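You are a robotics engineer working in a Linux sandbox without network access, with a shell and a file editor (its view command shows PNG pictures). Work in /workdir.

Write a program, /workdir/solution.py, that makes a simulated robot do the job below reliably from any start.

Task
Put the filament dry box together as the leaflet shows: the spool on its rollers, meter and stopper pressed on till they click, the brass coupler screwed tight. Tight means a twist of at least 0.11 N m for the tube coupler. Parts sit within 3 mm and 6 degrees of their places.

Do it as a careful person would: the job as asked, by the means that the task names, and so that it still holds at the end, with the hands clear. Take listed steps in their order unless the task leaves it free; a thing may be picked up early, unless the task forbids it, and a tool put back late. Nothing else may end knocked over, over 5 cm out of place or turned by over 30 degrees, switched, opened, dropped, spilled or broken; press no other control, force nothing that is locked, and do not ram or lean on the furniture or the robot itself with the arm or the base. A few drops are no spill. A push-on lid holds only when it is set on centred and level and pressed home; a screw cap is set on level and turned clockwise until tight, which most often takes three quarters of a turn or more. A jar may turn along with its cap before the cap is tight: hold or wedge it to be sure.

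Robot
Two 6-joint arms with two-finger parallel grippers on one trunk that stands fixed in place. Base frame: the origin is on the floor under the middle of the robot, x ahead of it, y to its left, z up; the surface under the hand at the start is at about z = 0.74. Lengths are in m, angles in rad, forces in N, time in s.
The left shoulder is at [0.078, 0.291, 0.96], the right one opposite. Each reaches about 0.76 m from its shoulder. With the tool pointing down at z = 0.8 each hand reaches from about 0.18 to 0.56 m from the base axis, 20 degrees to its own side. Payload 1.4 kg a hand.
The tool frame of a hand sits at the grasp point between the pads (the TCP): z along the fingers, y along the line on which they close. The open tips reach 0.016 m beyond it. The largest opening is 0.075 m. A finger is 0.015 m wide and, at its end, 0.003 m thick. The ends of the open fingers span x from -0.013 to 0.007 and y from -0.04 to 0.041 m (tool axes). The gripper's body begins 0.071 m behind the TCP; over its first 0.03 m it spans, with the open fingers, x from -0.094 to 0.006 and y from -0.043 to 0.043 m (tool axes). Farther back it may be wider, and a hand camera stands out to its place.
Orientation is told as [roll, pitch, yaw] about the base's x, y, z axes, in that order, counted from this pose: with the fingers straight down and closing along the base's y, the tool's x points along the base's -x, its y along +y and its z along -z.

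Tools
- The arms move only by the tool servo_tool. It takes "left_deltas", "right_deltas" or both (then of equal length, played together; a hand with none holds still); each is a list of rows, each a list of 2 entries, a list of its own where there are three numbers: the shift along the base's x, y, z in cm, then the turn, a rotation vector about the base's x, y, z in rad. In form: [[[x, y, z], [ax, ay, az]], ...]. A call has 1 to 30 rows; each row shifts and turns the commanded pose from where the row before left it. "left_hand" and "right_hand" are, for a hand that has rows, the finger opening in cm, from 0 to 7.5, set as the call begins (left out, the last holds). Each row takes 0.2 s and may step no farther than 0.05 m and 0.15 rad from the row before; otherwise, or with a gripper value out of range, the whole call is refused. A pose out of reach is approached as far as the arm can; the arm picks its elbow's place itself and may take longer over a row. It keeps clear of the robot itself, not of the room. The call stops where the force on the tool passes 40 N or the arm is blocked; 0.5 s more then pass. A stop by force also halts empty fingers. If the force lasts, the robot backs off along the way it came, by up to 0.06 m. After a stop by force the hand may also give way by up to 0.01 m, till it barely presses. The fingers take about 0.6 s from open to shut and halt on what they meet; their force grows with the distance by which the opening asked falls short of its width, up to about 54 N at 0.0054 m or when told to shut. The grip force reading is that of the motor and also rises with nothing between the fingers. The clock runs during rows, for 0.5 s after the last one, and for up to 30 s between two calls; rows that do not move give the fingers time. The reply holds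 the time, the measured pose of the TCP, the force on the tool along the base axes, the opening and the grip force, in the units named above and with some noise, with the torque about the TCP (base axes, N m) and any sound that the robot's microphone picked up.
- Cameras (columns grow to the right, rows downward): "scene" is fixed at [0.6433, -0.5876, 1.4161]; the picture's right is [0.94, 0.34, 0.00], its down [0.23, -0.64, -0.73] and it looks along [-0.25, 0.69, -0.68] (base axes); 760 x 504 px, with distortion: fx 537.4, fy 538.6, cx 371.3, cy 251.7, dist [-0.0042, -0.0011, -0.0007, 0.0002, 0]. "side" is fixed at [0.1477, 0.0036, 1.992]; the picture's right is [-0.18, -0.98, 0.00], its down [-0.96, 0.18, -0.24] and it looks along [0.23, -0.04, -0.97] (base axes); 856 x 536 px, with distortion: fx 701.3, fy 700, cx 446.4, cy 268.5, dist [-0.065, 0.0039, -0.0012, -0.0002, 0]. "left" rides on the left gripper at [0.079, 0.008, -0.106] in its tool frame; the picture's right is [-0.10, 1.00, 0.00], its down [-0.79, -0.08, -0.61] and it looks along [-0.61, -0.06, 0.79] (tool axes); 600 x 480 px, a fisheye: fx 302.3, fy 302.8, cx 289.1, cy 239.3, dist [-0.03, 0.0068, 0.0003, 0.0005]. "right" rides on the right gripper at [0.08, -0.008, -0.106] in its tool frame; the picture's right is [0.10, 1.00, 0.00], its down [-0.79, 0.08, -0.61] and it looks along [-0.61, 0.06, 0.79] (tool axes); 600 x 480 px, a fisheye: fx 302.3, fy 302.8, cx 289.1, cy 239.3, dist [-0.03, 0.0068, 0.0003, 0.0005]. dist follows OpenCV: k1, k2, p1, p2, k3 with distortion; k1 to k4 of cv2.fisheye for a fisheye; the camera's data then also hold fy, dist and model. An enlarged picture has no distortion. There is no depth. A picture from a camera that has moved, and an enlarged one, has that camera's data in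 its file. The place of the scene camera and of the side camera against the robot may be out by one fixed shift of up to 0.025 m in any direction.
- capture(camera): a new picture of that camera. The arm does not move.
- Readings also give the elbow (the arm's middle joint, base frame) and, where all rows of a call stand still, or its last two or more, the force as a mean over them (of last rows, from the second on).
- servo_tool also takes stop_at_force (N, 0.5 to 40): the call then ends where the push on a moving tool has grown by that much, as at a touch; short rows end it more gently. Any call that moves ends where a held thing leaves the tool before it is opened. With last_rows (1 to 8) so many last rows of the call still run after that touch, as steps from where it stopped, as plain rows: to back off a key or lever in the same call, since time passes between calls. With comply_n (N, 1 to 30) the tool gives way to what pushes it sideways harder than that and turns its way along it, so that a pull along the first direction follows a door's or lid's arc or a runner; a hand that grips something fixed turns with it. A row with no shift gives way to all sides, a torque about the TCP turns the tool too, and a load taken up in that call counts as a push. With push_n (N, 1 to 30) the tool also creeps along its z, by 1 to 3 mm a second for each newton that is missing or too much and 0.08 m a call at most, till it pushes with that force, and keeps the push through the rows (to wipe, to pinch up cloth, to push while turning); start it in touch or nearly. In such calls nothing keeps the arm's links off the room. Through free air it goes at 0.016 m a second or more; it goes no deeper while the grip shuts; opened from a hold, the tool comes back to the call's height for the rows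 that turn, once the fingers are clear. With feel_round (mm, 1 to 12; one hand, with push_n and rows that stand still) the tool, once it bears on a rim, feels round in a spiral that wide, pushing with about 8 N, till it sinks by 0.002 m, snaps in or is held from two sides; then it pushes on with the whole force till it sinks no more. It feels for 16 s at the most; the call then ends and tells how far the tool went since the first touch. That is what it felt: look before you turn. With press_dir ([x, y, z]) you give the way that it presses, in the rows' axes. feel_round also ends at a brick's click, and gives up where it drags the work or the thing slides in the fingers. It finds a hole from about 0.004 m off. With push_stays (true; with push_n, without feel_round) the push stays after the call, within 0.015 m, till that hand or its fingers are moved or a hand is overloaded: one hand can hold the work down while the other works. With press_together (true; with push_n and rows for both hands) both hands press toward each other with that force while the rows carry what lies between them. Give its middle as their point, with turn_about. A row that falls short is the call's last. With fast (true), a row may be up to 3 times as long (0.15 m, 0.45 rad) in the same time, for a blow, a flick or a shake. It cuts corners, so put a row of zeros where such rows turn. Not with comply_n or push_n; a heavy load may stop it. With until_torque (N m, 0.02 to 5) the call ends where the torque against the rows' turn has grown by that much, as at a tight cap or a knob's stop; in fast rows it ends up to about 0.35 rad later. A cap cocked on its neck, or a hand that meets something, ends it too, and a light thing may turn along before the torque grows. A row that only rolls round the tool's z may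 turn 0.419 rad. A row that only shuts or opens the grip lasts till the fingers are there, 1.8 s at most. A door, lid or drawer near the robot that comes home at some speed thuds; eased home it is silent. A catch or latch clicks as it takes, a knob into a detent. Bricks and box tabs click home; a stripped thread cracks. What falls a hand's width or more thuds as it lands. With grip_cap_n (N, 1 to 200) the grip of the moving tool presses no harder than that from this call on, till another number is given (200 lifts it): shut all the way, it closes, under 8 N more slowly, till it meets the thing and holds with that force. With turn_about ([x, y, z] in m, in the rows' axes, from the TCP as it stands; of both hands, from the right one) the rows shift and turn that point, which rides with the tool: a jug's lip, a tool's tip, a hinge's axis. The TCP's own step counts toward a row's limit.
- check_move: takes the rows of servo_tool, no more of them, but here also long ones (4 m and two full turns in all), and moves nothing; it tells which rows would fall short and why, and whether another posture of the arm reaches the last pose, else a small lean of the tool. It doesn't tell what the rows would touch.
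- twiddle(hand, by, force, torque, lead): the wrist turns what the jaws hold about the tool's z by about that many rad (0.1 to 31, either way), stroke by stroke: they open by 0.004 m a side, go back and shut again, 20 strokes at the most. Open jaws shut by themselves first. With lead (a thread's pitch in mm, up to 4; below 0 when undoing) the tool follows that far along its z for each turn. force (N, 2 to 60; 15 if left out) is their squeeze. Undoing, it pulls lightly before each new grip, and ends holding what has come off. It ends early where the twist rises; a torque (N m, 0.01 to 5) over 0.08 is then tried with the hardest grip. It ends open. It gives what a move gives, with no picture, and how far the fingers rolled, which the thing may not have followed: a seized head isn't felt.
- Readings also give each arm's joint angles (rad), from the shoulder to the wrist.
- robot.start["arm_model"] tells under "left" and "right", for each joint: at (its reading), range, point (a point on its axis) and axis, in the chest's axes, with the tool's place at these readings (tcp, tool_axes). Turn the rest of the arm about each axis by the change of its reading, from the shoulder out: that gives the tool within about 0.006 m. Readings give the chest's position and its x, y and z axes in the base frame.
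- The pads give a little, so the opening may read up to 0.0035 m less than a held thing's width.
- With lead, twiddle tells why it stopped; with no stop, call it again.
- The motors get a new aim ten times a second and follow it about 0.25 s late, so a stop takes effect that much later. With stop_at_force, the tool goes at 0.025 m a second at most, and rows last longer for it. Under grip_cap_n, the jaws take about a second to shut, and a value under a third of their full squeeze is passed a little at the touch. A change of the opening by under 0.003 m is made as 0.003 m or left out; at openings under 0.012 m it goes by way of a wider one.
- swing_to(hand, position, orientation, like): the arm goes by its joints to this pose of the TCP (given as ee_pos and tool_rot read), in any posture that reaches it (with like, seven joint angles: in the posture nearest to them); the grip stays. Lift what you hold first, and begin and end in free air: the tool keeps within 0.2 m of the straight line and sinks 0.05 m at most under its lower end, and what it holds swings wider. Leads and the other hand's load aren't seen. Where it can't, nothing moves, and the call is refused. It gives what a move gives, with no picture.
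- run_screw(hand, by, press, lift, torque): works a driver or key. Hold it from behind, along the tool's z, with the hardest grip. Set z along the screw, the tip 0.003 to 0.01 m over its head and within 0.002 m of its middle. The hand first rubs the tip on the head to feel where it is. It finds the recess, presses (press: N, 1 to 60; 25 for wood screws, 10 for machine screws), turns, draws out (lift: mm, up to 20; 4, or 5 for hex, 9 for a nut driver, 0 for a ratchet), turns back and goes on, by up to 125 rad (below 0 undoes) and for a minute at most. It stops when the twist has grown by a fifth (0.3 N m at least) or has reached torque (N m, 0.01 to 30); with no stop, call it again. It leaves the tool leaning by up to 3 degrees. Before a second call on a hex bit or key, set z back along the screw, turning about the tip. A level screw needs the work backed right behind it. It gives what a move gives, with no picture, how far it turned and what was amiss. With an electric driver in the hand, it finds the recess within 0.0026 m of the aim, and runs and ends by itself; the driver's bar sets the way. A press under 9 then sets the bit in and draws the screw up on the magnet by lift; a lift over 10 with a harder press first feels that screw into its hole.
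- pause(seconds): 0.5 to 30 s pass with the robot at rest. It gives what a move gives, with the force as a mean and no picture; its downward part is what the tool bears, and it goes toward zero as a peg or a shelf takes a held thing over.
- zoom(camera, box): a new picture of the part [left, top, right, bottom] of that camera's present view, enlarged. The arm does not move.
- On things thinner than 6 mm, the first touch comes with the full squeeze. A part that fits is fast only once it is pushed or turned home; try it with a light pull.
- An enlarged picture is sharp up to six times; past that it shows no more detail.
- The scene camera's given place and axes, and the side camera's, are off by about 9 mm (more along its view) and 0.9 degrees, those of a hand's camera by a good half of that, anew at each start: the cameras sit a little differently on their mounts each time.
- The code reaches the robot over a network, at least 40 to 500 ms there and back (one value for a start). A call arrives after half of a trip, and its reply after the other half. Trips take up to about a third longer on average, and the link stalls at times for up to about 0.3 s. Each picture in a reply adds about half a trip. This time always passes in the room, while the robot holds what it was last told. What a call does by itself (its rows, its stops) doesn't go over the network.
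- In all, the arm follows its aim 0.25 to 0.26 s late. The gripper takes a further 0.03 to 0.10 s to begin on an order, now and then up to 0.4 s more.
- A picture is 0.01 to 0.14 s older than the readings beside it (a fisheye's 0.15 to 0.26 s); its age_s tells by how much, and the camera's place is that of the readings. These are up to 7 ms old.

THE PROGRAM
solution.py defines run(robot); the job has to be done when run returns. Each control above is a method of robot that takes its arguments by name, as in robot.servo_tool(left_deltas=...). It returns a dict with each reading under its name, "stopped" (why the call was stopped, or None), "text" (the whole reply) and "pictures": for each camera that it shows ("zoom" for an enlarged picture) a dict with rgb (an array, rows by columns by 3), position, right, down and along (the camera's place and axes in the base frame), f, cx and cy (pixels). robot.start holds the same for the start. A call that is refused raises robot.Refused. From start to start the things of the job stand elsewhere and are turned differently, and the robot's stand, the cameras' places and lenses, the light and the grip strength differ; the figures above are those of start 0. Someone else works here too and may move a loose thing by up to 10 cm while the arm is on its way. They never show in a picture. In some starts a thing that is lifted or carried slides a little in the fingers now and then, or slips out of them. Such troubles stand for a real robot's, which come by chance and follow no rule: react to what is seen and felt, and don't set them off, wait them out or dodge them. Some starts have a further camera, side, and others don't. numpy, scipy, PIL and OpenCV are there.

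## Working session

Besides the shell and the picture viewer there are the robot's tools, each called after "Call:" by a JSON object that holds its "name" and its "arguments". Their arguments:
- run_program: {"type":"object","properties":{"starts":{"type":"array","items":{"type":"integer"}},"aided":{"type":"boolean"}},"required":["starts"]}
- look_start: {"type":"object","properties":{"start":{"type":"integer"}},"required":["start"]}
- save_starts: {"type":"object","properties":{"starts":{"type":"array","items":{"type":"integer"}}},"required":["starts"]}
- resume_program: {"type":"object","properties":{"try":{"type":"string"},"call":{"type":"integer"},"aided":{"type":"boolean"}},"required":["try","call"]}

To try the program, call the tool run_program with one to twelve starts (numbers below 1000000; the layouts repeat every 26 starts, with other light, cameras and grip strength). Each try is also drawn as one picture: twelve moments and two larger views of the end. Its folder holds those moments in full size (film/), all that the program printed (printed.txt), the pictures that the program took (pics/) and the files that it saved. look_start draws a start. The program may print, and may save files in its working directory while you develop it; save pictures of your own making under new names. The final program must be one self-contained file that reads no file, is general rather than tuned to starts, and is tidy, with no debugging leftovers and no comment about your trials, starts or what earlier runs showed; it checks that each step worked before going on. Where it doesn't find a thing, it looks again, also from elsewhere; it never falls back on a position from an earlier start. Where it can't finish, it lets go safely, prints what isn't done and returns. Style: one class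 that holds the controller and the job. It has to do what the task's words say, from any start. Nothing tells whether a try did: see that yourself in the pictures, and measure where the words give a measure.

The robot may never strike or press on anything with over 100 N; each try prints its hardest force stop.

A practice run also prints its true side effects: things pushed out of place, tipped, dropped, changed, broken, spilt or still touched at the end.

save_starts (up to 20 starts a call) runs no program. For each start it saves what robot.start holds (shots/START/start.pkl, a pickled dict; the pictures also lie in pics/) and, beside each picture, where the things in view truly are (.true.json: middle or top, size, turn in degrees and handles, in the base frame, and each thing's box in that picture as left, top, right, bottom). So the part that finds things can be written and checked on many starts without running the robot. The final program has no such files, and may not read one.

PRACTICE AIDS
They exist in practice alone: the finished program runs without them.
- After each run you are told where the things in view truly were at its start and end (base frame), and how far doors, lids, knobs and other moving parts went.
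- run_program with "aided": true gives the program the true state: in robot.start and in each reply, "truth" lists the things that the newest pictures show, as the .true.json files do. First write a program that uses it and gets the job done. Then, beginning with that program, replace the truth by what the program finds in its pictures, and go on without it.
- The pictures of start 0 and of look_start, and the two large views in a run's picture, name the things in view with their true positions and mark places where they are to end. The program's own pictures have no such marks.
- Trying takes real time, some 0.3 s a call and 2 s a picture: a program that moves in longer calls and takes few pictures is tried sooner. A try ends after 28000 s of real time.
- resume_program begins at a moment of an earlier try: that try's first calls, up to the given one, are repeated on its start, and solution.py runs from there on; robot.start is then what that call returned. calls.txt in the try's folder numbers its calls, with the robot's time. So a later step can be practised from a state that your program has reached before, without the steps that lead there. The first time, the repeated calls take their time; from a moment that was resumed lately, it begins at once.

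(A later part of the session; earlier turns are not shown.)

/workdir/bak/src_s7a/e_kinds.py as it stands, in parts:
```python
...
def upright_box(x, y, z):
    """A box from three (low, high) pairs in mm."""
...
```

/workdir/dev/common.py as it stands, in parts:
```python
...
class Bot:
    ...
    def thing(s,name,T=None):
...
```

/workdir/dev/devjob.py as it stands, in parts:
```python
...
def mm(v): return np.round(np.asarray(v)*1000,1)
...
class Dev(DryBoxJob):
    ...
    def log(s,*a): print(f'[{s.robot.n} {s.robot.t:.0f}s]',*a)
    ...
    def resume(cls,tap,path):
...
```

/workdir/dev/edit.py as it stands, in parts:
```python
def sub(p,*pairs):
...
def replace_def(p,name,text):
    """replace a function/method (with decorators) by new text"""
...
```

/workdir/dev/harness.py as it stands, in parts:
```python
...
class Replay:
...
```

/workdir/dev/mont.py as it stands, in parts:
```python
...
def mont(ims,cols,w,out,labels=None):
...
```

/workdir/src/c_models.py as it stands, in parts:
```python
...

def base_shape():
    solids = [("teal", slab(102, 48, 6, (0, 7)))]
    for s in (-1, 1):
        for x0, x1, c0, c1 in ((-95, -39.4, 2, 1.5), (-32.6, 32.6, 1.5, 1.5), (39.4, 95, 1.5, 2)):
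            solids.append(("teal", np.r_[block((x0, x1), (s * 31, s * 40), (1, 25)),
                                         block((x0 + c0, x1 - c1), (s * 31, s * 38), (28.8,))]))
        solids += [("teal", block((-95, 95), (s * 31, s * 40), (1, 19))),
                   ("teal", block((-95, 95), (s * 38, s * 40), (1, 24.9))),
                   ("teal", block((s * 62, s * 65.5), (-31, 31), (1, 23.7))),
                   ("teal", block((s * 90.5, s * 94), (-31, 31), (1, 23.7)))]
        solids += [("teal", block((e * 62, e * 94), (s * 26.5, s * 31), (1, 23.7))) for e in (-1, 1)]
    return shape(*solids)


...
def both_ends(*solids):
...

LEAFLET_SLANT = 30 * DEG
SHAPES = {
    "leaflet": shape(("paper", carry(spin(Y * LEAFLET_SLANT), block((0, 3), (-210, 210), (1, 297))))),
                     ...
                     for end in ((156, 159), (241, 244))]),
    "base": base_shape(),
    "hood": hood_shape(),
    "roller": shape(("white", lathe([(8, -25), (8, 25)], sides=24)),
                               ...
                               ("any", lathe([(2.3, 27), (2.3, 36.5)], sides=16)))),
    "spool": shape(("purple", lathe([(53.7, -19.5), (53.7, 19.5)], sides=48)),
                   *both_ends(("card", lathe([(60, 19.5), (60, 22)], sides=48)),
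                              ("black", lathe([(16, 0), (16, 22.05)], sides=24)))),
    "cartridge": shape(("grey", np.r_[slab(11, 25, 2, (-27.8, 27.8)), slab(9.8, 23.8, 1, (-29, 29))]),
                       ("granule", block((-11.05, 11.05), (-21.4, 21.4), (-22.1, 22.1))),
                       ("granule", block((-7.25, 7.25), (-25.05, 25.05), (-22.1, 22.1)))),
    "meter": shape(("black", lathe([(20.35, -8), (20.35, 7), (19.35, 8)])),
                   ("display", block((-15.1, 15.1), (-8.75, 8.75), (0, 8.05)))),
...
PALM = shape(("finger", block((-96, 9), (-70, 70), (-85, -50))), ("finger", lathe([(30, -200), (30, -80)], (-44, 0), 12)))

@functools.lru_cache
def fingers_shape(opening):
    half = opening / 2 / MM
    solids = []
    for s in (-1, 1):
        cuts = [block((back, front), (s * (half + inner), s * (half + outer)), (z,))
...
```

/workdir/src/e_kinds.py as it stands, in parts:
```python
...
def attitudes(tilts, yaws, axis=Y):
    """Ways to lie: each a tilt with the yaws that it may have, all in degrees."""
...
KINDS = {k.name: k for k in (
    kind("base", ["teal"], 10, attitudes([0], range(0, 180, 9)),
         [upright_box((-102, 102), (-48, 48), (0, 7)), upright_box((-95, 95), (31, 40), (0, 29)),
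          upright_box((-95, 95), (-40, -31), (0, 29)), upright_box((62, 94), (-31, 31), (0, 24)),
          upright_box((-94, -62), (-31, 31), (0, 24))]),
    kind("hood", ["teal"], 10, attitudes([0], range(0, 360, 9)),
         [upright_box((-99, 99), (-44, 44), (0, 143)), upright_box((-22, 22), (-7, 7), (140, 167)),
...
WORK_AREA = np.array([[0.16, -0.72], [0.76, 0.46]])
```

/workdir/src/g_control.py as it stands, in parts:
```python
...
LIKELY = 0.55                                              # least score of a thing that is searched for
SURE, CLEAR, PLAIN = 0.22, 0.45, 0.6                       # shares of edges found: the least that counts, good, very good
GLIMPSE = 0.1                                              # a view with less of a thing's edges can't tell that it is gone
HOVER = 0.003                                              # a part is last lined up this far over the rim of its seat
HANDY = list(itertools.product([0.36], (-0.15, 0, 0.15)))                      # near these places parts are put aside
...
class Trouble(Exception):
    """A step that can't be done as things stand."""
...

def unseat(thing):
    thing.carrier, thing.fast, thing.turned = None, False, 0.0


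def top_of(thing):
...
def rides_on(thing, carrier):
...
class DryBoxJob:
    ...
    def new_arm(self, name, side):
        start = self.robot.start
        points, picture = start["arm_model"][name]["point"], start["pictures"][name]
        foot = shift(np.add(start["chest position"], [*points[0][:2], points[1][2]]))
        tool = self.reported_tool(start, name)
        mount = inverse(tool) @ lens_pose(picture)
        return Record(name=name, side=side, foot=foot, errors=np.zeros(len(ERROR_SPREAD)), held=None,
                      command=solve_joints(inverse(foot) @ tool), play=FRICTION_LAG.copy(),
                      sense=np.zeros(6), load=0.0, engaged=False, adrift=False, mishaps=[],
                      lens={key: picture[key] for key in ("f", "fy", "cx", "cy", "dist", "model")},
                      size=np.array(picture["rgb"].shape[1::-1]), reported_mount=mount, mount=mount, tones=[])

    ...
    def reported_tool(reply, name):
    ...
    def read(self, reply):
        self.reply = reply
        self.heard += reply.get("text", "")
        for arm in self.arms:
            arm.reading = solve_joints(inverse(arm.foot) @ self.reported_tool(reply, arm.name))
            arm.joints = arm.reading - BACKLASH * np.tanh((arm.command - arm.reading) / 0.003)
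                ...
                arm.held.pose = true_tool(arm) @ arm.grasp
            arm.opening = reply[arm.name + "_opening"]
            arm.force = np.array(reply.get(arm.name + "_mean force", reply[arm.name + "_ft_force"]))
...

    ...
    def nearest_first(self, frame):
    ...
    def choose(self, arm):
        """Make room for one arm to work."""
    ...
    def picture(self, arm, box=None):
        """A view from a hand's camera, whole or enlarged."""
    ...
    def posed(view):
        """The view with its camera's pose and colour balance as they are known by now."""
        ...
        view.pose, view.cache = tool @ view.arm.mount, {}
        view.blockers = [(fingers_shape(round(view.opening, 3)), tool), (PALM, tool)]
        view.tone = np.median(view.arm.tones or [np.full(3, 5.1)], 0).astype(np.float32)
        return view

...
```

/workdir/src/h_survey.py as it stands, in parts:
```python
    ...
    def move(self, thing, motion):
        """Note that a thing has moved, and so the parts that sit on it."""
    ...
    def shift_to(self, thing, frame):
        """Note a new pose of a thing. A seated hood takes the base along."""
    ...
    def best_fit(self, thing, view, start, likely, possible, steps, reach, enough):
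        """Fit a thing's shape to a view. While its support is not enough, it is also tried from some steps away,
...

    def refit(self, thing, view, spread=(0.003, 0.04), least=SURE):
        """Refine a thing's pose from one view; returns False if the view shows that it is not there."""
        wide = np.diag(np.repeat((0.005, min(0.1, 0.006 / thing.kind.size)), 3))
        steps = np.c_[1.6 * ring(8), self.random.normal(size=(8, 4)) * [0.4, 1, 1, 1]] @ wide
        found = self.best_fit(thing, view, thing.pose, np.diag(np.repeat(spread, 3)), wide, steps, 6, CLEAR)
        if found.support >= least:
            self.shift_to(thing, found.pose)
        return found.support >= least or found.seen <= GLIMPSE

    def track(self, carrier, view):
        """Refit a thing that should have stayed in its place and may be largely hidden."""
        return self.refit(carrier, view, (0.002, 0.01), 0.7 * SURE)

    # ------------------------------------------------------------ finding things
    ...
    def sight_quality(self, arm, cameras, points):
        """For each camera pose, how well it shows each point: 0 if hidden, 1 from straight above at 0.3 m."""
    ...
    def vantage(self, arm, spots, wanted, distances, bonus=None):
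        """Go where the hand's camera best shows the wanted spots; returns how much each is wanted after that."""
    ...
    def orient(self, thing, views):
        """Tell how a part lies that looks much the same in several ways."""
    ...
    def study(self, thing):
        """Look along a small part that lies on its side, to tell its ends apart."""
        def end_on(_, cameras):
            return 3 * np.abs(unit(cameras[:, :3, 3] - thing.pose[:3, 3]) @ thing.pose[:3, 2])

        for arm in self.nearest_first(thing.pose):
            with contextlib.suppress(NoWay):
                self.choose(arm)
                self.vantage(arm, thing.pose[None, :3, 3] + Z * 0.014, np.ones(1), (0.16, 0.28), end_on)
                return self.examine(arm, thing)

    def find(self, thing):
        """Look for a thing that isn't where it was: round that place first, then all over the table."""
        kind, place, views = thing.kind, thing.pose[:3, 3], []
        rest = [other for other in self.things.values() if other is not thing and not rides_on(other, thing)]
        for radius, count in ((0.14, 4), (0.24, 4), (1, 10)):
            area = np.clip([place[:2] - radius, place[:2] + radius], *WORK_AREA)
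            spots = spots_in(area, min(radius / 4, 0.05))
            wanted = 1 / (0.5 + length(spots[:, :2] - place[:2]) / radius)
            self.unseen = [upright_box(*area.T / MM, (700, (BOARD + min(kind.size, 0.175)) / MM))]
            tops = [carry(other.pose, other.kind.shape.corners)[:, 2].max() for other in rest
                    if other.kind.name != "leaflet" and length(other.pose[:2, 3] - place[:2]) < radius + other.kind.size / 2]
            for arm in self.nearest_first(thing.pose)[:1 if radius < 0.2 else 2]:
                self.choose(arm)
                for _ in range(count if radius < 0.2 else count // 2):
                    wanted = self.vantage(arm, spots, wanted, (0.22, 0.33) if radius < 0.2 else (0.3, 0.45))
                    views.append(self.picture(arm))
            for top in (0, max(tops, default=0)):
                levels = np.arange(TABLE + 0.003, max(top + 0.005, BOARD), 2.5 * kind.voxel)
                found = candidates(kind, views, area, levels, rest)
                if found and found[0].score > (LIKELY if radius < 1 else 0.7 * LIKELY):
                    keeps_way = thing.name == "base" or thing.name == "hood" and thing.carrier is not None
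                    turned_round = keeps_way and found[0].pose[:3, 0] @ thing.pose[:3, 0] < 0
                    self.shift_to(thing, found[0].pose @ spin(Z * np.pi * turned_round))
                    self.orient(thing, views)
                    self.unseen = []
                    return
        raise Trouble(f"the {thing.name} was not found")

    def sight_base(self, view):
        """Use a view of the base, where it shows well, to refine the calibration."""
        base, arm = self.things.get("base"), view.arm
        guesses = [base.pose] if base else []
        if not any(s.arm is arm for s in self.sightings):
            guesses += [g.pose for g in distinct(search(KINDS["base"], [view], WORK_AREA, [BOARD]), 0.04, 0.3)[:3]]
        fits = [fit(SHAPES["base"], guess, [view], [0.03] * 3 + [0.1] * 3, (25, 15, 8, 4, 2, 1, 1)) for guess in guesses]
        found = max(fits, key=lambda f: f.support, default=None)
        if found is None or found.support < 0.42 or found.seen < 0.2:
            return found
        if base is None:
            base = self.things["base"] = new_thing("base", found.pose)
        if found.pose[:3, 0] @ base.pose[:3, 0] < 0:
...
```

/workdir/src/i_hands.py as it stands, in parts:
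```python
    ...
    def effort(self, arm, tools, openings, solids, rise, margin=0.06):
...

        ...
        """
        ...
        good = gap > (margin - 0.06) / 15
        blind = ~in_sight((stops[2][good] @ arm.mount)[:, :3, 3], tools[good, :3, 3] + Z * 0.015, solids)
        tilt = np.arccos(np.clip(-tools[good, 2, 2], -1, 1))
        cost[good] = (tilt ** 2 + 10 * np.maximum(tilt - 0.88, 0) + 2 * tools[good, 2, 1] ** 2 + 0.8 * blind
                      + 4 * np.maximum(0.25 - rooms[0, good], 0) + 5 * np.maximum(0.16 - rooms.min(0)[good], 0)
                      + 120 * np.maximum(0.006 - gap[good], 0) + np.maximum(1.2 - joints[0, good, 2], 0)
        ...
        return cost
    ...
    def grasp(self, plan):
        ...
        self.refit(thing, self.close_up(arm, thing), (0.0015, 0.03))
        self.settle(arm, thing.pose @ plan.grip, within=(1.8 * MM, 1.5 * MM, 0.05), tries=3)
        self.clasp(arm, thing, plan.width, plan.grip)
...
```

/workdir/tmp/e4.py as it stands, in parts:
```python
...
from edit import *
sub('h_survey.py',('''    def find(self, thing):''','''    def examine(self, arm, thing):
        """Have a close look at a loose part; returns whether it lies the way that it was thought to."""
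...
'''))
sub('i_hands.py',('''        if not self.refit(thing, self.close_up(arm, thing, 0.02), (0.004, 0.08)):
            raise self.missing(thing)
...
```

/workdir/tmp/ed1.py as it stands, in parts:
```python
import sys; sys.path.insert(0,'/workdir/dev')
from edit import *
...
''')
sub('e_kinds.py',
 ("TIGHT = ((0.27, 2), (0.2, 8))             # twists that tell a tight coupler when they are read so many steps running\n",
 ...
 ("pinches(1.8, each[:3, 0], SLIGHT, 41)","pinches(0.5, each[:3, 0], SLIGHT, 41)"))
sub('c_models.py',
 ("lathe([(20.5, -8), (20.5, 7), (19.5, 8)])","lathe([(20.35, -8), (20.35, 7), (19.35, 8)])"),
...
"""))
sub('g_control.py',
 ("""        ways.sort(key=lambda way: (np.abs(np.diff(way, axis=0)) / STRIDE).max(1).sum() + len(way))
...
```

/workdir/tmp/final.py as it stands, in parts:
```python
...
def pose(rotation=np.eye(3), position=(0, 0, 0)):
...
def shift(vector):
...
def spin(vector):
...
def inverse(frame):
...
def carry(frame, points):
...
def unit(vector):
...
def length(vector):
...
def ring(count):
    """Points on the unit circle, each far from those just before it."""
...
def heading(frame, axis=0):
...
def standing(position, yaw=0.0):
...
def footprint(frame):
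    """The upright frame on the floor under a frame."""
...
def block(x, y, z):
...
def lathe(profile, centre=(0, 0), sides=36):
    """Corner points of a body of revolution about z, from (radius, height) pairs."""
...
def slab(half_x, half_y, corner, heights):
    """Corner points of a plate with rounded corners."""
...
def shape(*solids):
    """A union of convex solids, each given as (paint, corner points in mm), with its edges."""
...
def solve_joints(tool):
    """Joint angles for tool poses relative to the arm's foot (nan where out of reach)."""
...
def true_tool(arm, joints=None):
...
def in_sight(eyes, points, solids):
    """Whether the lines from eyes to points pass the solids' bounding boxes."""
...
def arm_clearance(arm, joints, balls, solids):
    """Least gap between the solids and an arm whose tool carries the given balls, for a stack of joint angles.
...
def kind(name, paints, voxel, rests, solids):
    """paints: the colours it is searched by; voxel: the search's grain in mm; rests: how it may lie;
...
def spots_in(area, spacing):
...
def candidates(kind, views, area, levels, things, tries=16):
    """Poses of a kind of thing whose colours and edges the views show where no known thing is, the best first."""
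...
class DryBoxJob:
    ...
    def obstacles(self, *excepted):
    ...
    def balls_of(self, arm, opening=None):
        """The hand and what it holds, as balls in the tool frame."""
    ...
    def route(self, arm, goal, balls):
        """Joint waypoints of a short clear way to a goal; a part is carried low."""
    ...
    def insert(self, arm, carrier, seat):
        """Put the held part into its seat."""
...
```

```bash
cd /workdir; awk '/doesn.t take the hood/{c=1} c' runs/031_start42/log.txt | cut -c1-170 | sed 's/  */ /g' | head -30; echo; grep -B12 "doesn.t take the hood" runs/031_start42/log.txt | cut -c1-170 | sed 's/  */ /g'
```

```text
Trying again: the base doesn't take the hood.
[1007 2192s] entered False [ 1.8 27. ] 0.6deg [([14.0, -1.0, 121.5], 1.0, 5)]
[1009 2197s] hold open 43.9 sup 0.39 seen 0.72 moved [ -1.9 -0.1 1.2 0.2 -10.3 -0. ]
[1011 2209s] hold open 43.9 sup 0.37 seen 0.72 moved [ 1.7 -0.1 3.1 -1.4 -0.9 -4.7]
[1014 2217s] lower: off [-4.7 -0.4 -0.2] F [ 0.4 -3.2 4.9] 2 steps
[1018 2223s] refit hood sup 0.40 seen 0.74 moved [ 1.1 -0.1 0.5 1.8 -5.5 -1.9]
[1018 2223s] FIND base [423.2 -92.1 751.8]
 cand base 1 levels 2s [(5, 19, [378, -149, 742]), (3, 19, [386, -115, 741]), (2, 17, [479, -177, 752])]
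 cand base 8 levels 2s [(11, 34, [388, 53, 885]), (7, 30, [353, 52, 885]), (9, 26, [360, 60, 886])]
 cand base 1 levels 3s [(6, 21, [414, -87, 746]), (5, 18, [378, -150, 742]), (5, 16, [411, -90, 753])]
 cand base 8 levels 2s [(4, 36, [367, 93, 877]), (6, 36, [388, 84, 886]), (7, 29, [337, 40, 886])]
 cand base 1 levels 3s [(9, 25, [419, -86, 742]), (2, 18, [349, -120, 738]), (2, 16, [360, -178, 741])]
 cand base 8 levels 3s [(16, 50, [380, 99, 872]), (4, 39, [365, 100, 876]), (8, 33, [326, 42, 886])]
[1061 2355s] found [379.7 99.6 886.4] z-axis [0.01, 0.05, 1.0] [([0.434, -0.086, 0.76], 0)]
Trying again: the hood can't be grasped as it seems to lie.
[1061 2355s] FIND hood [379.8 98.3 748. ]
 cand hood 1 levels 3s [(9, 18, [425, -34, 735]), (5, 17, [484, -39, 752]), (4, 13, [518, 10, 733])]
 cand hood 11 levels 4s [(5, 21, [367, 154, 788]), (4, 19, [382, 147, 787]), (5, 17, [484, -39, 752])]
 cand hood 1 levels 3s [(1, 15, [559, -116, 740]), (1, 14, [593, -79, 742]), (1, 14, [559, -91, 736])]
 cand hood 11 levels 4s [(9, 22, [350, 68, 868]), (5, 20, [366, 154, 788]), (5, 19, [346, 42, 814])]
 cand hood 1 levels 4s [(2, 16, [584, -125, 738]), (1, 16, [548, -135, 741]), (1, 16, [568, -121, 741])]
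 cand hood 11 levels 5s [(3, 22, [333, 126, 870]), (6, 21, [379, 56, 869]), (3, 21, [348, 58, 838])]
Trying again: the hood was not found.
Giving up: the hood could not be fitted.
Not done: hood, stopper, meter, coupler.
[1105 2518s] checkpoint end
CPU 764.910734099

[994 2167s] settle [ 8.4 3.1 -5.1] -> [ -1. -0.7 -1.4 9.6 -16.9 -5.2] 5 steps
[995 2167s] hold open 43.7 sup 0.48 seen 0.47 moved [-0.3 -0.1 0.2 0.6 -1.9 0.5]
[996 2167s] refit base sup 0.22 seen 0.10 moved [ 0.2 -0.1 -0.1 0.7 0.1 -2.2]
[998 2174s] settle [-1.3 -0.8 -1.4] -> [ -0. 0.4 1. 14.7 -25.3 -3.1] 2 steps
[999 2174s] hold open 43.7 sup 0.46 seen 0.47 moved [-0.1 0. 0.1 -0.4 -0.4 -0.4]
[1000 2174s] refit base sup 0.22 seen 0.10 moved [-0.3 -0.3 -0.5 0.3 -0.4 -2. ]
[1000 2174s] settle [-0.2 0.2 0.6] -> [ -0.2 0.2 0.6 14.7 -25.3 -5.7] 0 steps
[1001 2180s] dip: off [-1.4 0.2 16.8] rim 21.5
[1004 2185s] lower: off [1.7 1.2 3.9] F [ 1.7 -1.7 6.5] 3 steps
[1005 2185s] hold open 43.9 sup 0.55 seen 0.44 moved [ 1.8 0.3 -1. -0.8 12.3 1.7]
[1006 2185s] refit base sup 0.16 seen 0.13 moved [-1. -0.4 -0.6 -1.1 -1.4 3.1]
[1006 2185s] entered False [0.1 7.5] 1.1deg [([12.9, -1.8, 104.5], 1.0, 5)]
Trying again: the base doesn't take the hood.
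```

```bash
cd /workdir; echo 31; grep -B7 -A12 -m1 "no clear way" runs/031_start31/log.txt | cut -c1-230 | sed 's/  */ /g'; echo 46; grep -B14 -A3 "slipped out" runs/031_start46/log.txt | cut -c1-170 | sed 's/  */ /g';  grep -B7 -A6 "no clear way" runs/031_start46/log.txt | cut -c1-170 | sed 's/  */ /g'; echo 51;  grep -B8 -A12 "missed by" runs/031_start51/log.txt | cut -c1-170 | sed 's/  */ /g'
```

```text
31
[531 951s] stroke 5 [ 0.6 0. 0. -2.5 -2.1 -244.5] F [-2.2 1.4 4.2] T [230. 380. 30.] [(-4.0, 0.908), (-168.0, 0.838)]
[532 953s] stroke 5 [ 0.4 -0.9 -0.3 1.3 3.1 -251.2] F [-3. 2.1 3.5] T [ 90. 230. 90.] [(-19.0, 0.907), (-168.0, 0.837)]
[533 955s] stroke 1 [ -0.4 -0.2 1.7 -1.4 -10.1 -49.2] F [ 3.3 -2.3 4.9] T [ 80. 230. 70.] [(-22.0, 0.908), (-168.0, 0.838)]
[537 959s] refit hood sup 0.48 seen 0.08 moved [-0.5 -0. -0.1 -0.3 3.5 -5.4]
[537 959s] refit coupler sup 0.73 seen 0.69 moved [-0.7 -0.7 -0.8 20.7 38.1 23.2]
[537 959s] judge coupler seated [2.2 3.2] 0.3deg False 1.58 [([-76.9, -15.4, 161.5], -34.0, 0)]
[537 959s] TAKE coupler left cost 3.15 width 22 tilt 19 to hood
Trying again: no clear way for the left arm.
[537 959s] TAKE coupler left cost 3.15 width 22 tilt 19 to hood
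Trying again: no clear way for the left arm.
[537 959s] TAKE coupler left cost 3.15 width 22 tilt 19 to hood
Trying again: no clear way for the left arm.
[537 959s] TAKE coupler left cost 3.15 width 22 tilt 19 to hood
[540 972s] refit coupler sup 0.78 seen 0.70 moved [ -1.9 0.6 0.5 -1.1 -13.4 59.6]
[541 973s] settle [-0.7 1.1 -0.5] -> [-0.7 1.1 -0.5 -2.8 -1.1 -3. ] 0 steps
[543 975s] refit coupler sup 0.68 seen 0.70 moved [-0. 0. -0.7 0.7 2.1 8.2]
[546 979s] settle [1.1 0.3 4. ] -> [-0.2 0. -1.6 5.3 -0.4 1.4] 3 steps
[549 983s] stroke 1 [ -0.2 -0.6 -0.8 0.8 5.7 -40.3] F [ 1.7 -3. 3.4] T [ -60. -120. 40.] [(-24.0, 0.908), (-168.0, 0.838)]
[550 985s] stroke 1 [ 0.2 0.2 -0.1 0.6 1.6 -50.4] F [ 1.6 -3.5 3.9] T [ -40. -110. 50.] [(-27.0, 0.908), (-168.0, 0.838)]
[551 986s] stroke 1 [ -0.1 0.4 -0. -1.9 2.3 -46.9] F [ 2.5 -3.5 3.9] T [-30. -50. 80.] [(-29.0, 0.907), (-168.0, 0.838)]
46
[174 418s] refit base sup 0.71 seen 0.17 moved [-0.4 0. -0.5 0.2 -0.9 -1.7]
[174 418s] entered True [2.1 5.9] 0.7deg [([36.0, 1.6, 22.5], 0.0, 11), ([-35.0, -0.6, 28.5], 179.0, 9)]
[178 424s] refit base sup 0.73 seen 0.19 moved [ 1. 0.2 2.4 1.7 -2.3 2.6]
[178 424s] refit roller 2 sup 0.63 seen 0.51 moved [ 0.5 0.3 -3.1 2.1 -0.5 -2.3]
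[178 424s] judge roller 2 seated [2.1 1.5] 0.7deg False 0.00 [([36.0, 0.6, 22.5], 0.0, 11), ([-36.0, -0.6, 22.5], 180.0, 11)]
[178 424s] PLACED roller 2 [([36.0, 0.6, 22.5], 0.0, 11), ([-36.0, -0.6, 22.5], 180.0, 11)]
[178 424s] TAKE stopper right cost 3.20 width 17 tilt 3 to board
[180 455s] refit stopper sup 0.71 seen 0.67 moved [ -0.1 0.1 -1.4 -11. -38.2 -3.5]
[183 460s] settle [1.9 2.2 1.9] -> [0.3 0.5 0.4 0.8 4.7 0.6] 2 steps
[185 462s] refit stopper sup 0.64 seen 0.68 moved [-0.1 -0.2 -0.2 1.2 2.1 5.3]
[188 466s] settle [-2. -2.4 -0.1] -> [ 0.8 0.5 -0.2 5.9 -2.4 -1.1] 3 steps
[191 470s] hold open 16.1 sup 0.68 seen 0.45 moved [ 0. 0.1 -0.6 -0.2 1.3 -2.3]
[193 478s] hold open 16.1 sup 0.61 seen 0.46 moved [ 0. 0. -0. -0.1 -0.5 0.1]
[194 480s] !! ['stopped in row 6 (right hand): the held thing left the tool.']
Trying again: the stopper slipped out of the fingers.
[195 481s] FIND stopper [ 319.5 -174.1 769.4]
 cand stopper 1 levels 2s [(60, 96, [305, -178, 753]), (54, 92, [305, -179, 754]), (56, 92, [305, -179, 755])]
[203 497s] ORIENT stopper by 180 now 87 [90]
[435 1002s] PLACED stopper [([45.8, -21.4, 159.5], 223.0, 0)]
[435 1002s] TAKE meter right cost 3.23 width 41 tilt 10 to board
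[438 1015s] refit meter sup 0.63 seen 0.92 moved [ 2.4 2.7 0.3 -9.1 10.2 -4.9]
[442 1022s] settle [-3. -0.5 0.5] -> [ 3.2 0.1 0.4 0.4 -14.1 0.7] 3 steps
[444 1024s] refit meter sup 0.55 seen 0.91 moved [-0. 0. -1.1 5.4 -0.5 -1.3]
[447 1028s] settle [5.8 3.1 3.2] -> [ 0.8 -0.5 -1.8 -6. -2.1 -3.7] 3 steps
[450 1032s] hold open 40.1 sup 0.58 seen 0.79 moved [-0.4 0. 0.4 4.5 -4.7 5.9]
Trying again: no clear way for the right arm.
[450 1032s] entered False [165.2 128.1] 91.3deg [([62.2, 110.2, 30.5], 269.0, 1)]
[453 1048s] hold open 40.1 sup 0.58 seen 0.79 moved [ 0.1 0.1 -0.5 -0.8 10. -1.2]
[456 1055s] lower: off [-1.9 -2.2 2.7] F [-0.3 0.1 8.9] 2 steps
[460 1060s] refit meter sup 0.63 seen 0.92 moved [-1.1 1.3 1.1 22. 13.7 3.6]
[460 1060s] TAKE meter right cost 0.73 width 41 tilt 21 to hood
[462 1064s] refit meter sup 0.71 seen 0.85 moved [ 1.1 -0.4 -1.8 5.3 -0.4 -7.2]
51
[691 1282s] refit hood sup 0.60 seen 0.12 moved [ 0.5 1.8 2.8 12.1 -5.3 -8.3]
[691 1282s] refit coupler sup 0.78 seen 0.59 moved [ -0.1 -0.7 -0.8 -29.5 6.4 4.3]
[691 1282s] judge coupler seated [1.9 1. ] 0.3deg False 3.02 [([76.8, 14.3, 160.5], 107.0, 0)]
[691 1282s] TAKE coupler right cost 3.83 width 22 tilt 30 to hood
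[693 1286s] refit coupler sup 0.75 seen 0.57 moved [ 1.8 -1.6 -1. -7.1 -1.7 -15.4]
[695 1290s] settle [2.3 2.4 1.5] -> [ 1. 0. 0.2 5. -4.6 -0.5] 1 steps
[697 1292s] refit coupler sup 0.63 seen 0.56 moved [ 0.5 -0.4 -0.8 -2. -1.9 5.7]
[700 1296s] settle [-2.9 -1.1 -3.5] -> [-0.8 0.6 -4.4 7. 3.4 -2.4] 3 steps
Trying again: the coupler was missed by the fingers.
[704 1305s] FIND coupler [ 508.3 -192.6 905.3]
 cand coupler 1 levels 0s []
 cand coupler 19 levels 3s [(68, 91, [510, -188, 904]), (66, 83, [510, -188, 904]), (35, 51, [509, -190, 906])]
[712 1321s] found [ 510.2 -187.6 903.7] z-axis [0.0, -0.01, 1.0] [([0.51, -0.175, 0.906], 0)]
[712 1321s] INSPECT ['coupler']
[714 1330s] refit hood sup 0.59 seen 0.39 moved [-3.1 1.1 -0.1 -5. 32.9 7.2]
[715 1330s] refit hood sup 0.51 seen 0.10 moved [ 0.4 0. -0.2 0. -2. -0.1]
[715 1330s] refit coupler sup 0.21 seen 0.63 moved [ -2.2 -2.8 0.3 -8. -18.6 0.4]
[715 1330s] judge coupler unseen [3.2 2.4] 1.0deg False 3.02 [([75.7, 16.3, 160.5], 107.0, 0)]
[720 1352s] refit hood sup 0.72 seen 0.19 moved [ 0.6 -0.7 -1.5 3.7 -6. -1.7]
[721 1352s] refit hood sup 0.54 seen 0.10 moved [ 1.2 0.1 0.4 -1.8 -10.2 0.5]
[721 1352s] refit coupler sup 0.76 seen 0.64 moved [ -3. -1.2 4. -16.6 -7.7 3.4]
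```

```bash
cd /workdir; cat > dev/views.py <<'EOF'
"""views of a run between two calls, posed with the run's final calibration"""
import sys; sys.path.insert(0,'/workdir/dev')
from devjob import *
class Fake:
    start={}; truth={}; n=0; t=0
def load_views(folder,first,last,zooms=False):
    job=Dev.resume(Fake(),folder+'/state_end.pkl'); rp=Replay(folder); out=[]; files=list(rp.files); joints={}
    for n,(name,k,r) in enumerate(rp.log,1):
        if isinstance(r,str): continue
        if 'left_ee_pos' in r:
            for arm in job.arms: joints[arm.name]=(solve_joints(inverse(arm.foot)@job.reported_tool(r,arm.name)),r[arm.name+'_opening'])
        for a,p in (r.get('pictures') or {}).items():
            f=files.pop(0)
            if first<=n<=last and (name=='capture' or zooms and name=='zoom'):
                arm=job.arms[k['camera']=='right']; lens=arm.lens if name=='capture' else {x:p[x] for x in('f','cx','cy')}
                v=job.posed(Record(rgb=cv2.imread(f)[...,::-1].copy(),lens=lens,arm=arm,joints=joints[arm.name][0],opening=joints[arm.name][1])); v.n=n; v.truth=r.get('truth'); out.append(v)
    return job,out
def joints_at(job,folder,n):
    rp=Replay(folder)
    for name,k,r in rp.log[:n][::-1]:
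        if not isinstance(r,str) and 'left_ee_pos' in r: return [solve_joints(inverse(arm.foot)@job.reported_tool(r,arm.name)) for arm in job.arms]
EOF
cat > tmp/ed2.py <<'EOF'
import sys; sys.path.insert(0,'/workdir/dev')
from edit import *
sub('c_models.py',("\n\n\n@functools.lru_cache\ndef fingers_shape","\nSTAND = shape((\"finger\", block((-100, 162), (-420, 420), (790, 857))))\n\n\n@functools.lru_cache\ndef fingers_shape"))
sub('g_control.py',("(PALM, tool)]\n        view.tone","(PALM, tool), (STAND, np.eye(4))]\n        view.tone"))
sub('i_hands.py',
 ("        blind = ~in_sight((stops[2][good] @ arm.mount)[:, :3, 3], tools[good, :3, 3] + Z * 0.015, solids)\n",
  "        eyes, spots = (stops[2][good] @ arm.mount)[:, :3, 3], tools[good, :3, 3]\n"
  "        blind = 0.8 * ~in_sight(eyes, spots + Z * 0.015, solids) + 3 * ~in_sight(eyes, spots - Z * 0.02, BODY)\n"),
 ("+ 0.8 * blind\n","+ blind\n"),
 ("within=(1.8 * MM, 1.5 * MM, 0.05), tries=3)","within=(1.8 * MM, 1.5 * MM, 0.05), tries=5)"))
sub('h_survey.py',
 ("""        def end_on(_, cameras):
            return 3 * np.abs(unit(cameras[:, :3, 3] - thing.pose[:3, 3]) @ thing.pose[:3, 2])

        for arm""","""        def end_on(_, cameras):
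            shown = self.sight_quality(arm, cameras, spots).all(1)
            return 3 * shown * np.abs(unit(cameras[:, :3, 3] - thing.pose[:3, 3]) @ thing.pose[:3, 2])

        spots = thing.pose[:3, 3] + block((-0.02, 0.02), (-0.02, 0.02), (0.014,))
        for arm"""),
 ("self.vantage(arm, thing.pose[None, :3, 3] + Z * 0.014, np.ones(1), (0.16, 0.28), end_on)","self.vantage(arm, spots, np.ones(len(spots)), (0.16, 0.28), end_on)"))
replace_def('h_survey.py','refit','''
    def refit(self, thing, view, spread=(0.003, 0.04), least=SURE):
        """Refine a thing's pose from one view; returns False if the view shows that it is not there."""
        start, likely, possible = thing.pose, np.repeat(spread, 3), np.repeat((0.005, min(0.1, 0.006 / thing.kind.size)), 3)
        if is_level(thing):
            start = standing(top_of(thing), heading(start)) @ shift(-Z * thing.kind.shape.high[2])
            likely[3:5] = possible[3:5] = OFF_LEVEL
        steps = np.c_[1.6 * ring(8), self.random.normal(size=(8, 4)) * [0.4, 1, 1, 1]] * possible
        found = self.best_fit(thing, view, start, np.diag(likely), np.diag(possible), steps, 6, CLEAR)
        if found.support >= least:
            self.shift_to(thing, found.pose)
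        return found.support >= least or found.seen <= GLIMPSE
''')
sub('g_control.py',
 ("def unseat(thing):","def is_level(thing):\n    return thing.name == \"base\" or thing.name == \"hood\" and thing.carrier is not None\n\n\ndef unseat(thing):"),
 ("HOVER = 0.003 ","OFF_LEVEL = 0.005                                          # how far a level thing may seem to lean\nHOVER = 0.003 "))
EOF
python3 tmp/ed2.py; cat > tmp/t1.py <<'EOF'
import sys; sys.path.insert(0,'/workdir/dev')
from views import *
os.chdir('/workdir/tmp')
job,views=load_views('/workdir/runs/031_start42',1019,1061)
print(len(views),[v.n for v in views])
for t in job.things.values(): print(t.name,mm(t.pose[:3,3]),t.carrier and t.carrier.name)
from mont import mont
mont([v.rgb for v in views[:8]],4,380,'/workdir/tmp/m.png',[str(v.n) for v in views[:8]])
EOF
python3 tmp/t1.py
```

```text
18 [1020, 1022, 1024, 1026, 1028, 1030, 1035, 1037, 1041, 1043, 1045, 1047, 1049, 1053, 1055, 1057, 1059, 1061]
base [379.5  98.9 872. ] None
hood [379.8  98.3 748. ] None
leaflet [635.8  10.1 744.3] None
spool [381.8 106.  950.6] base
basket [ 475.2 -594.4  740.5] None
meter [ 346.6 -214.5  757.4] None
stopper [ 297.1 -215.1  757.3] None
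coupler [ 285.4 -128.1  755.4] None
roller 1 [415.8 100.9 893.8] base
roller 2 [344.7  99.8 895.7] base
cartridge 1 [459.5 105.1 911.5] base
cartridge 2 [301.5 100.7 911.7] base
```

View /workdir/tmp/m.png

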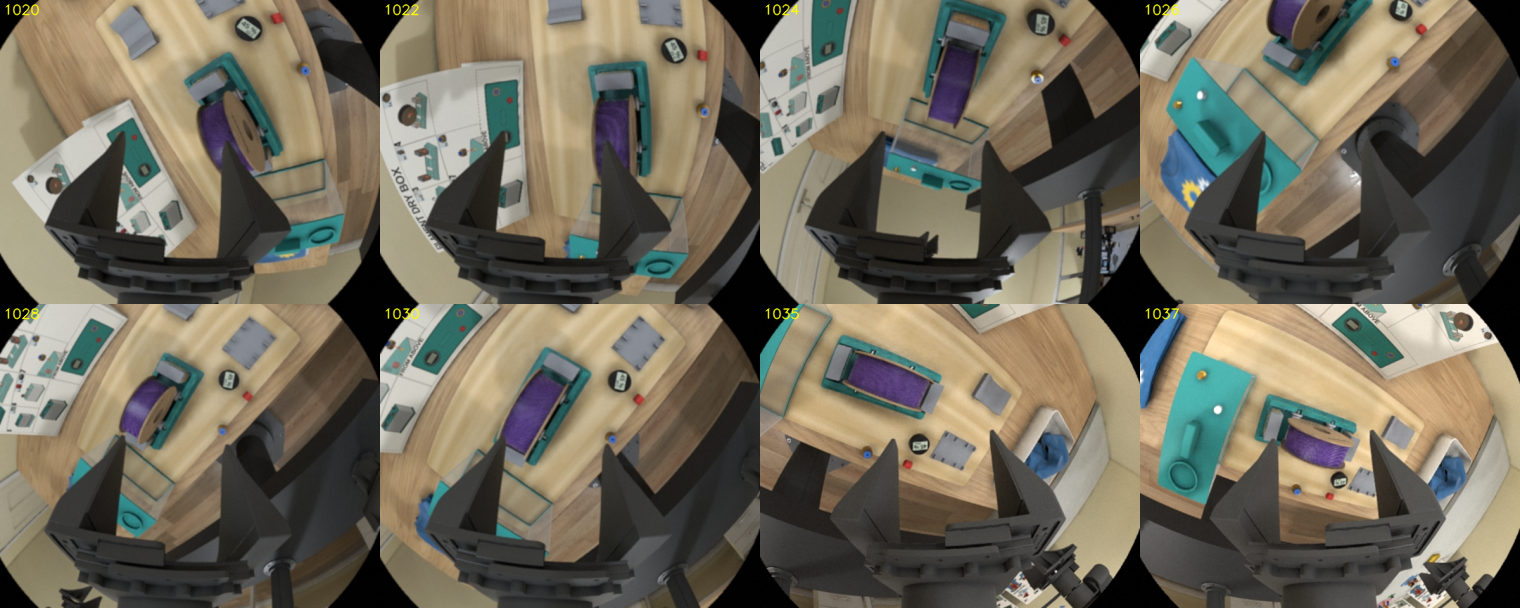

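```bash
cd /workdir; cat > tmp/ed3.py <<'EOF'
import sys; sys.path.insert(0,'/workdir/dev')
from edit import *
sub('c_models.py',
 ("def base_shape():","def base_solids():"),
 ("for e in (-1, 1)]\n    return shape(*solids)","for e in (-1, 1)]\n    return solids"),
 ("LEAFLET_SLANT = 30 * DEG\n","""SPOOL = [("purple", lathe([(53.7, -19.5), (53.7, 19.5)], sides=48)),
         *both_ends(("card", lathe([(60, 19.5), (60, 22)], sides=48)), ("black", lathe([(16, 0), (16, 22.05)], sides=24)))]
CARTRIDGE = [("grey", np.r_[slab(11, 25, 2, (-27.8, 27.8)), slab(9.8, 23.8, 1, (-29, 29))]),
             ("granule", block((-11.05, 11.05), (-21.4, 21.4), (-22.1, 22.1))),
             ("granule", block((-7.25, 7.25), (-25.05, 25.05), (-22.1, 22.1)))]
LEAFLET_SLANT = 30 * DEG
"""),
 ('''    "base": base_shape(),
''','''    "base": shape(*base_solids()),
    "loaded base": shape(*base_solids(), *[(paint, points[:, [0, 2, 1]] + Z * 79) for paint, points in SPOOL],
                         *[(paint, points + [x, 0, 36.5]) for paint, points in CARTRIDGE for x in (-78, 78)]),
'''),
 ('''shape(("purple", lathe([(53.7, -19.5), (53.7, 19.5)], sides=48)),
                   *both_ends(("card", lathe([(60, 19.5), (60, 22)], sides=48)),
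                              ("black", lathe([(16, 0), (16, 22.05)], sides=24)))),
''','shape(*SPOOL),\n'),
 ('''shape(("grey", np.r_[slab(11, 25, 2, (-27.8, 27.8)), slab(9.8, 23.8, 1, (-29, 29))]),
                       ("granule", block((-11.05, 11.05), (-21.4, 21.4), (-22.1, 22.1))),
                       ("granule", block((-7.25, 7.25), (-25.05, 25.05), (-22.1, 22.1)))),
''','shape(*CARTRIDGE),\n'))
sub('e_kinds.py',
 ('''    kind("hood", ["teal"]''','''    kind("loaded base", ["teal", "purple"], 10, attitudes([0], range(0, 180, 9)), [upright_box((-102, 102), (-48, 48), (0, 139))]),
    kind("hood", ["teal"]'''))
sub('g_control.py',
 ('''    return thing.name == "base" or thing.name == "hood" and thing.carrier is not None
''','''    return thing.name == "base" or thing.name == "hood" and thing.carrier is not None and thing.pose[2, 2] > np.cos(3 * DEG)
'''))
replace_def('h_survey.py','find','''
    def find(self, thing):
        """Look for a thing that isn't where it was. A base is known by what is on it."""
        hood, spool = self.things["hood"], self.things["spool"]
        if thing.name != "base":
            self.search_for(thing, thing.kind)
        elif length(hood.pose[:2, 3] - thing.pose[:2, 3]) < 0.04:
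            before = footprint(hood.pose) @ inverse(footprint(thing.pose))
            self.search_for(hood, hood.kind)
            self.move(thing, inverse(before) @ footprint(hood.pose) @ inverse(footprint(thing.pose)))
        else:
            self.search_for(thing, KINDS["loaded base"] if spool.carrier else thing.kind)

    def search_for(self, thing, kind):
        """Look for a thing of some appearance: round its last place first, then all over the table."""
        place, views = thing.pose[:3, 3], []
        rest = [other for other in self.things.values() if other is not thing and not rides_on(other, thing)]
        for radius, count in ((0.14, 4), (0.24, 4), (1, 10)):
            area = np.clip([place[:2] - radius, place[:2] + radius], *WORK_AREA)
            spots = spots_in(area, min(radius / 4, 0.05))
            wanted = 1 / (0.5 + length(spots[:, :2] - place[:2]) / radius)
            self.unseen = [upright_box(*area.T / MM, (700, (BOARD + min(kind.size, 0.175)) / MM))]
            tops = [carry(other.pose, other.kind.shape.corners)[:, 2].max() for other in rest
                    if other.kind.name != "leaflet" and length(other.pose[:2, 3] - place[:2]) < radius + other.kind.size / 2]
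            for arm in self.nearest_first(thing.pose)[:1 if radius < 0.2 else 2]:
                self.choose(arm)
                for _ in range(count if radius < 0.2 else count // 2):
                    wanted = self.vantage(arm, spots, wanted, (0.22, 0.33) if radius < 0.2 else (0.3, 0.45))
                    views.append(self.picture(arm))
            for top in (0, max(tops, default=0))[:1 if thing.name == "base" else 2]:
                levels = np.arange(TABLE + 0.003, max(top + 0.005, BOARD), 2.5 * kind.voxel)
                found = candidates(kind, views, area, levels, rest)
                if found and found[0].score > (LIKELY if radius < 1 else 0.7 * LIKELY):
                    keeps_way = thing.name == "base" or thing.name == "hood" and thing.carrier is not None
                    turned_round = keeps_way and found[0].pose[:3, 0] @ thing.pose[:3, 0] < 0
                    self.shift_to(thing, found[0].pose @ spin(Z * np.pi * turned_round))
                    self.orient(thing, views)
                    self.unseen = []
                    return
        raise Trouble(f"the {thing.name} was not found")
''')
EOF
python3 tmp/ed3.py; cat > tmp/t1.py <<'EOF'
import sys; sys.path.insert(0,'/workdir/dev')
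from views import *
os.chdir('/workdir/tmp')
job,views=load_views('/workdir/runs/031_start42',1019,1061)
rest=[t for t in job.things.values() if t.name!='base' and not t.carrier]
area=np.array([[.29,-.23],[.57,.05]])
for vs in (views[:4],views[4:8],views[8:12]):
    r=harness.candidates(KINDS['loaded base'],vs,area,[TABLE+.003],rest); print(heading(r[0].pose)/DEG,r[0].pose[:3,2].round(3))
EOF
python3 tmp/t1.py
```

```text
    cand loaded base 1 levels 2s [(30, 63, [424, -87, 748]), (3, 24, [416, -124, 741]), (1, 23, [430, -86, 746])]
98.47209728276822 [ 0. -0.  1.]
    cand loaded base 1 levels 1s [(24, 63, [422, -87, 747]), (3, 27, [409, -94, 746]), (2, 24, [421, -90, 738])]
98.66391931233649 [ 0. -0.  1.]
    cand loaded base 1 levels 1s [(14, 38, [425, -90, 743]), (3, 22, [421, -94, 747]), (2, 19, [426, -100, 743])]
97.56253453494327 [0. 0. 1.]
```

```bash
cd /workdir; python3 - <<'EOF'
import sys; sys.path.insert(0,'/workdir/dev')
from edit import *
sub('h_survey.py',("""            before = footprint(hood.pose) @ inverse(footprint(thing.pose))
""","""            beneath = inverse(footprint(hood.pose)) @ footprint(thing.pose)
"""),("self.move(thing, inverse(before) @ footprint(hood.pose) @ inverse(footprint(thing.pose)))","self.move(thing, footprint(hood.pose) @ beneath @ inverse(footprint(thing.pose)))"))
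EOF
cat > tmp/t2.py <<'EOF'
import sys; sys.path.insert(0,'/workdir/dev')
from views import *
os.chdir('/workdir/tmp')
for folder,n,m,k in (('/workdir/runs/031_start31',537,539,0),):
    job,_=load_views(folder,0,0); arm=job.arms[k]
    a=joints_at(job,folder,n)[k]; b=joints_at(job,folder,m)[k]; print(np.round(a*100),np.round(b*100))
    arm.joints=a; arm.opening=.032; balls=job.balls_of(arm,.042)
    print('ends',mm(arm_clearance(arm,np.array([a,b]),balls,job.obstacles())),mm(true_tool(arm,a)[:3,3]),mm(true_tool(arm,b)[:3,3]))
    path=np.linspace(a,b,15); print(mm(arm_clearance(arm,path,balls,job.obstacles())))
    rf=job.raised_from
    def r2(*x):
        r=rf(*x); print(len(r),end=' '); return r
    job.raised_from=r2
    for i in range(8):
        t0=time.process_time()
        try: w=job.route(arm,b,balls); print('ok',len(w),mm(true_tool(arm,np.array(w))[:,2,3]),f'{time.process_time()-t0:.1f}s')
        except NoWay: print('noway',f'{time.process_time()-t0:.1f}s')
EOF
python3 tmp/t2.py; grep -B3 -A3 "out of reach" runs/031_start31/log.txt | cut -c1-250
```

```text
[-71.  69. 103. 149. -29. 203.] [ -83.   61.  106.  132.   33. -126.]
ends [15.2 21. ] [390.3  17.7 937.5] [370.4  -2.2 963.9]
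[15.2 12.3 15.6 14.2 15.9 19.9 21.  21.  21.  21.  21.  21.  21.  21.  21. ]
3 30 ok 2 [1082.5  963.9] 0.0s
0 30 ok 2 [1018.8  963.9] 0.1s
2 30 ok 2 [1039.8  963.9] 0.1s
2 30 ok 2 [961.1 963.9] 0.1s
3 30 ok 2 [964.  963.9] 0.1s
2 30 ok 2 [1082.1  963.9] 0.1s
2 30 ok 2 [1032.3  963.9] 0.1s
1 30 ok 2 [999.6 963.9] 0.2s
[563 1010s]   stroke 5 [  -0.2   -0.3   -0.4   -1.1    7.2 -247.8] F [-3.8  2.5  2.8] T [-110.   10.   20.] [(177.0, 0.907), (-168.0, 0.837)]
[564 1012s]   stroke 5 [   0.2   -1.    -0.    -3.2    1.8 -246.8] F [-3.7  3.   3. ] T [-60. 100.  40.] [(163.0, 0.907), (-168.0, 0.837)]
[565 1013s]   stroke 2 [ -0.   -0.2   0.1  -2.3  -3.3 -92.5] F [-3.2  2.4  2.6] T [ 10. 110.  70.] [(157.0, 0.907), (-168.0, 0.837)]
[568 1017s]   !! ['left hand out of reach, approached as far as the arm can: row 4 (row 4: joint 4, 6 at its end (1 is at the shoulder); short by 0.005 m and 0.0 rad)']
Trying again: the left arm was stopped (out of reach).
[571 1020s] TAKE coupler left cost 2.62 width 22 tilt 10 to hood
[574 1030s]   refit coupler sup 0.73 seen 0.70 moved [-3.8 -0.4  1.6  6.4 23.  13.2]
[575 1032s]   settle [-0.1  1.1  1.3] -> [-0.1  1.1  1.3  1.9  2.8  2.5] 0 steps
```

```bash
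cd /workdir; for s in 35 34; do echo == $s; grep -B7 -A2 "met something" runs/031_start$s/log.txt | cut -c1-190 | sed 's/  */ /g'; done
```

```text
== 35
[82 192s] refit roller 2 sup 0.48 seen 0.58 moved [ 0.2 1.7 -0.6 -1.1 -16. 8.1]
[85 196s] settle [2.8 2. 4.1] -> [-0.3 -0.6 -0.9 2.8 11.8 -1.4] 2 steps
[87 197s] refit roller 2 sup 0.47 seen 0.57 moved [-0.1 0.2 -1. -3.4 1. -2.1]
[90 201s] settle [ 0.9 1.7 -0.7] -> [ -0.5 0.1 -0. -12. -4.6 -7. ] 3 steps
[93 205s] hold open 14.9 sup 0.48 seen 0.39 moved [0.4 0. 0. 0.5 2. 0.9]
[96 214s] hold open 14.9 sup 0.59 seen 0.39 moved [ 0.1 -0. -0.1 0.1 0.1 -0.7]
[97 214s] refit base sup 0.74 seen 0.19 moved [-0.5 0.2 -1.9 -2.5 0.8 1.7]
Trying again: the right hand met something.
[99 218s] entered False [ 8.5 42.8] 1.8deg [([-41.5, 7.8, 64.5], 1.0, 15), ([37.1, -0.1, 22.5], 180.0, 34)]
Trying again: the right hand met something.
[101 221s] entered False [ 2.9 54. ] 0.4deg [([-37.2, 3.1, 75.5], 0.0, 13), ([37.1, -0.1, 22.5], 180.0, 34)]
[103 223s] hold open 14.9 sup 0.53 seen 0.39 moved [-0. 0. 0. 0.6 -0.2 -0.3]
== 34
[532 1412s] press [-1.7 1.3 -6.7] [ 9.3 8.3 -2.8] F [ 0.7 -0.2 25.9] T [110. 10. 0.] lead [ 1. 127. 86. 16. -14. -5.]
[536 1418s] refit hood sup 0.52 seen 0.22 moved [ 0.2 -0.1 1.2 -0.9 -0.6 1.1]
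[536 1418s] refit meter sup 0.66 seen 0.76 moved [ 0.2 -0.3 -1.2 -3.1 -0.4 -2.3]
[536 1418s] judge meter seated [0.4 0.6] 2.3deg True 0.00 [([-62.0, -0.9, 159.5], -1.0, 0)]
[536 1418s] PLACED meter [([-62.0, -0.9, 159.5], -1.0, 0)]
[536 1418s] TAKE coupler right cost 0.83 width 22 tilt 21 to hood
[541 1437s] refit coupler sup 0.53 seen 0.74 moved [ 0.8 1. 1.8 51. -11.1 -6.1]
Trying again: the right hand met something.
[546 1446s] TAKE coupler left cost 1.50 width 22 tilt 31 to hood
[550 1464s] refit coupler sup 0.71 seen 0.73 moved [ -1.6 -1.6 -2.6 -30. 1.1 6.8]
```

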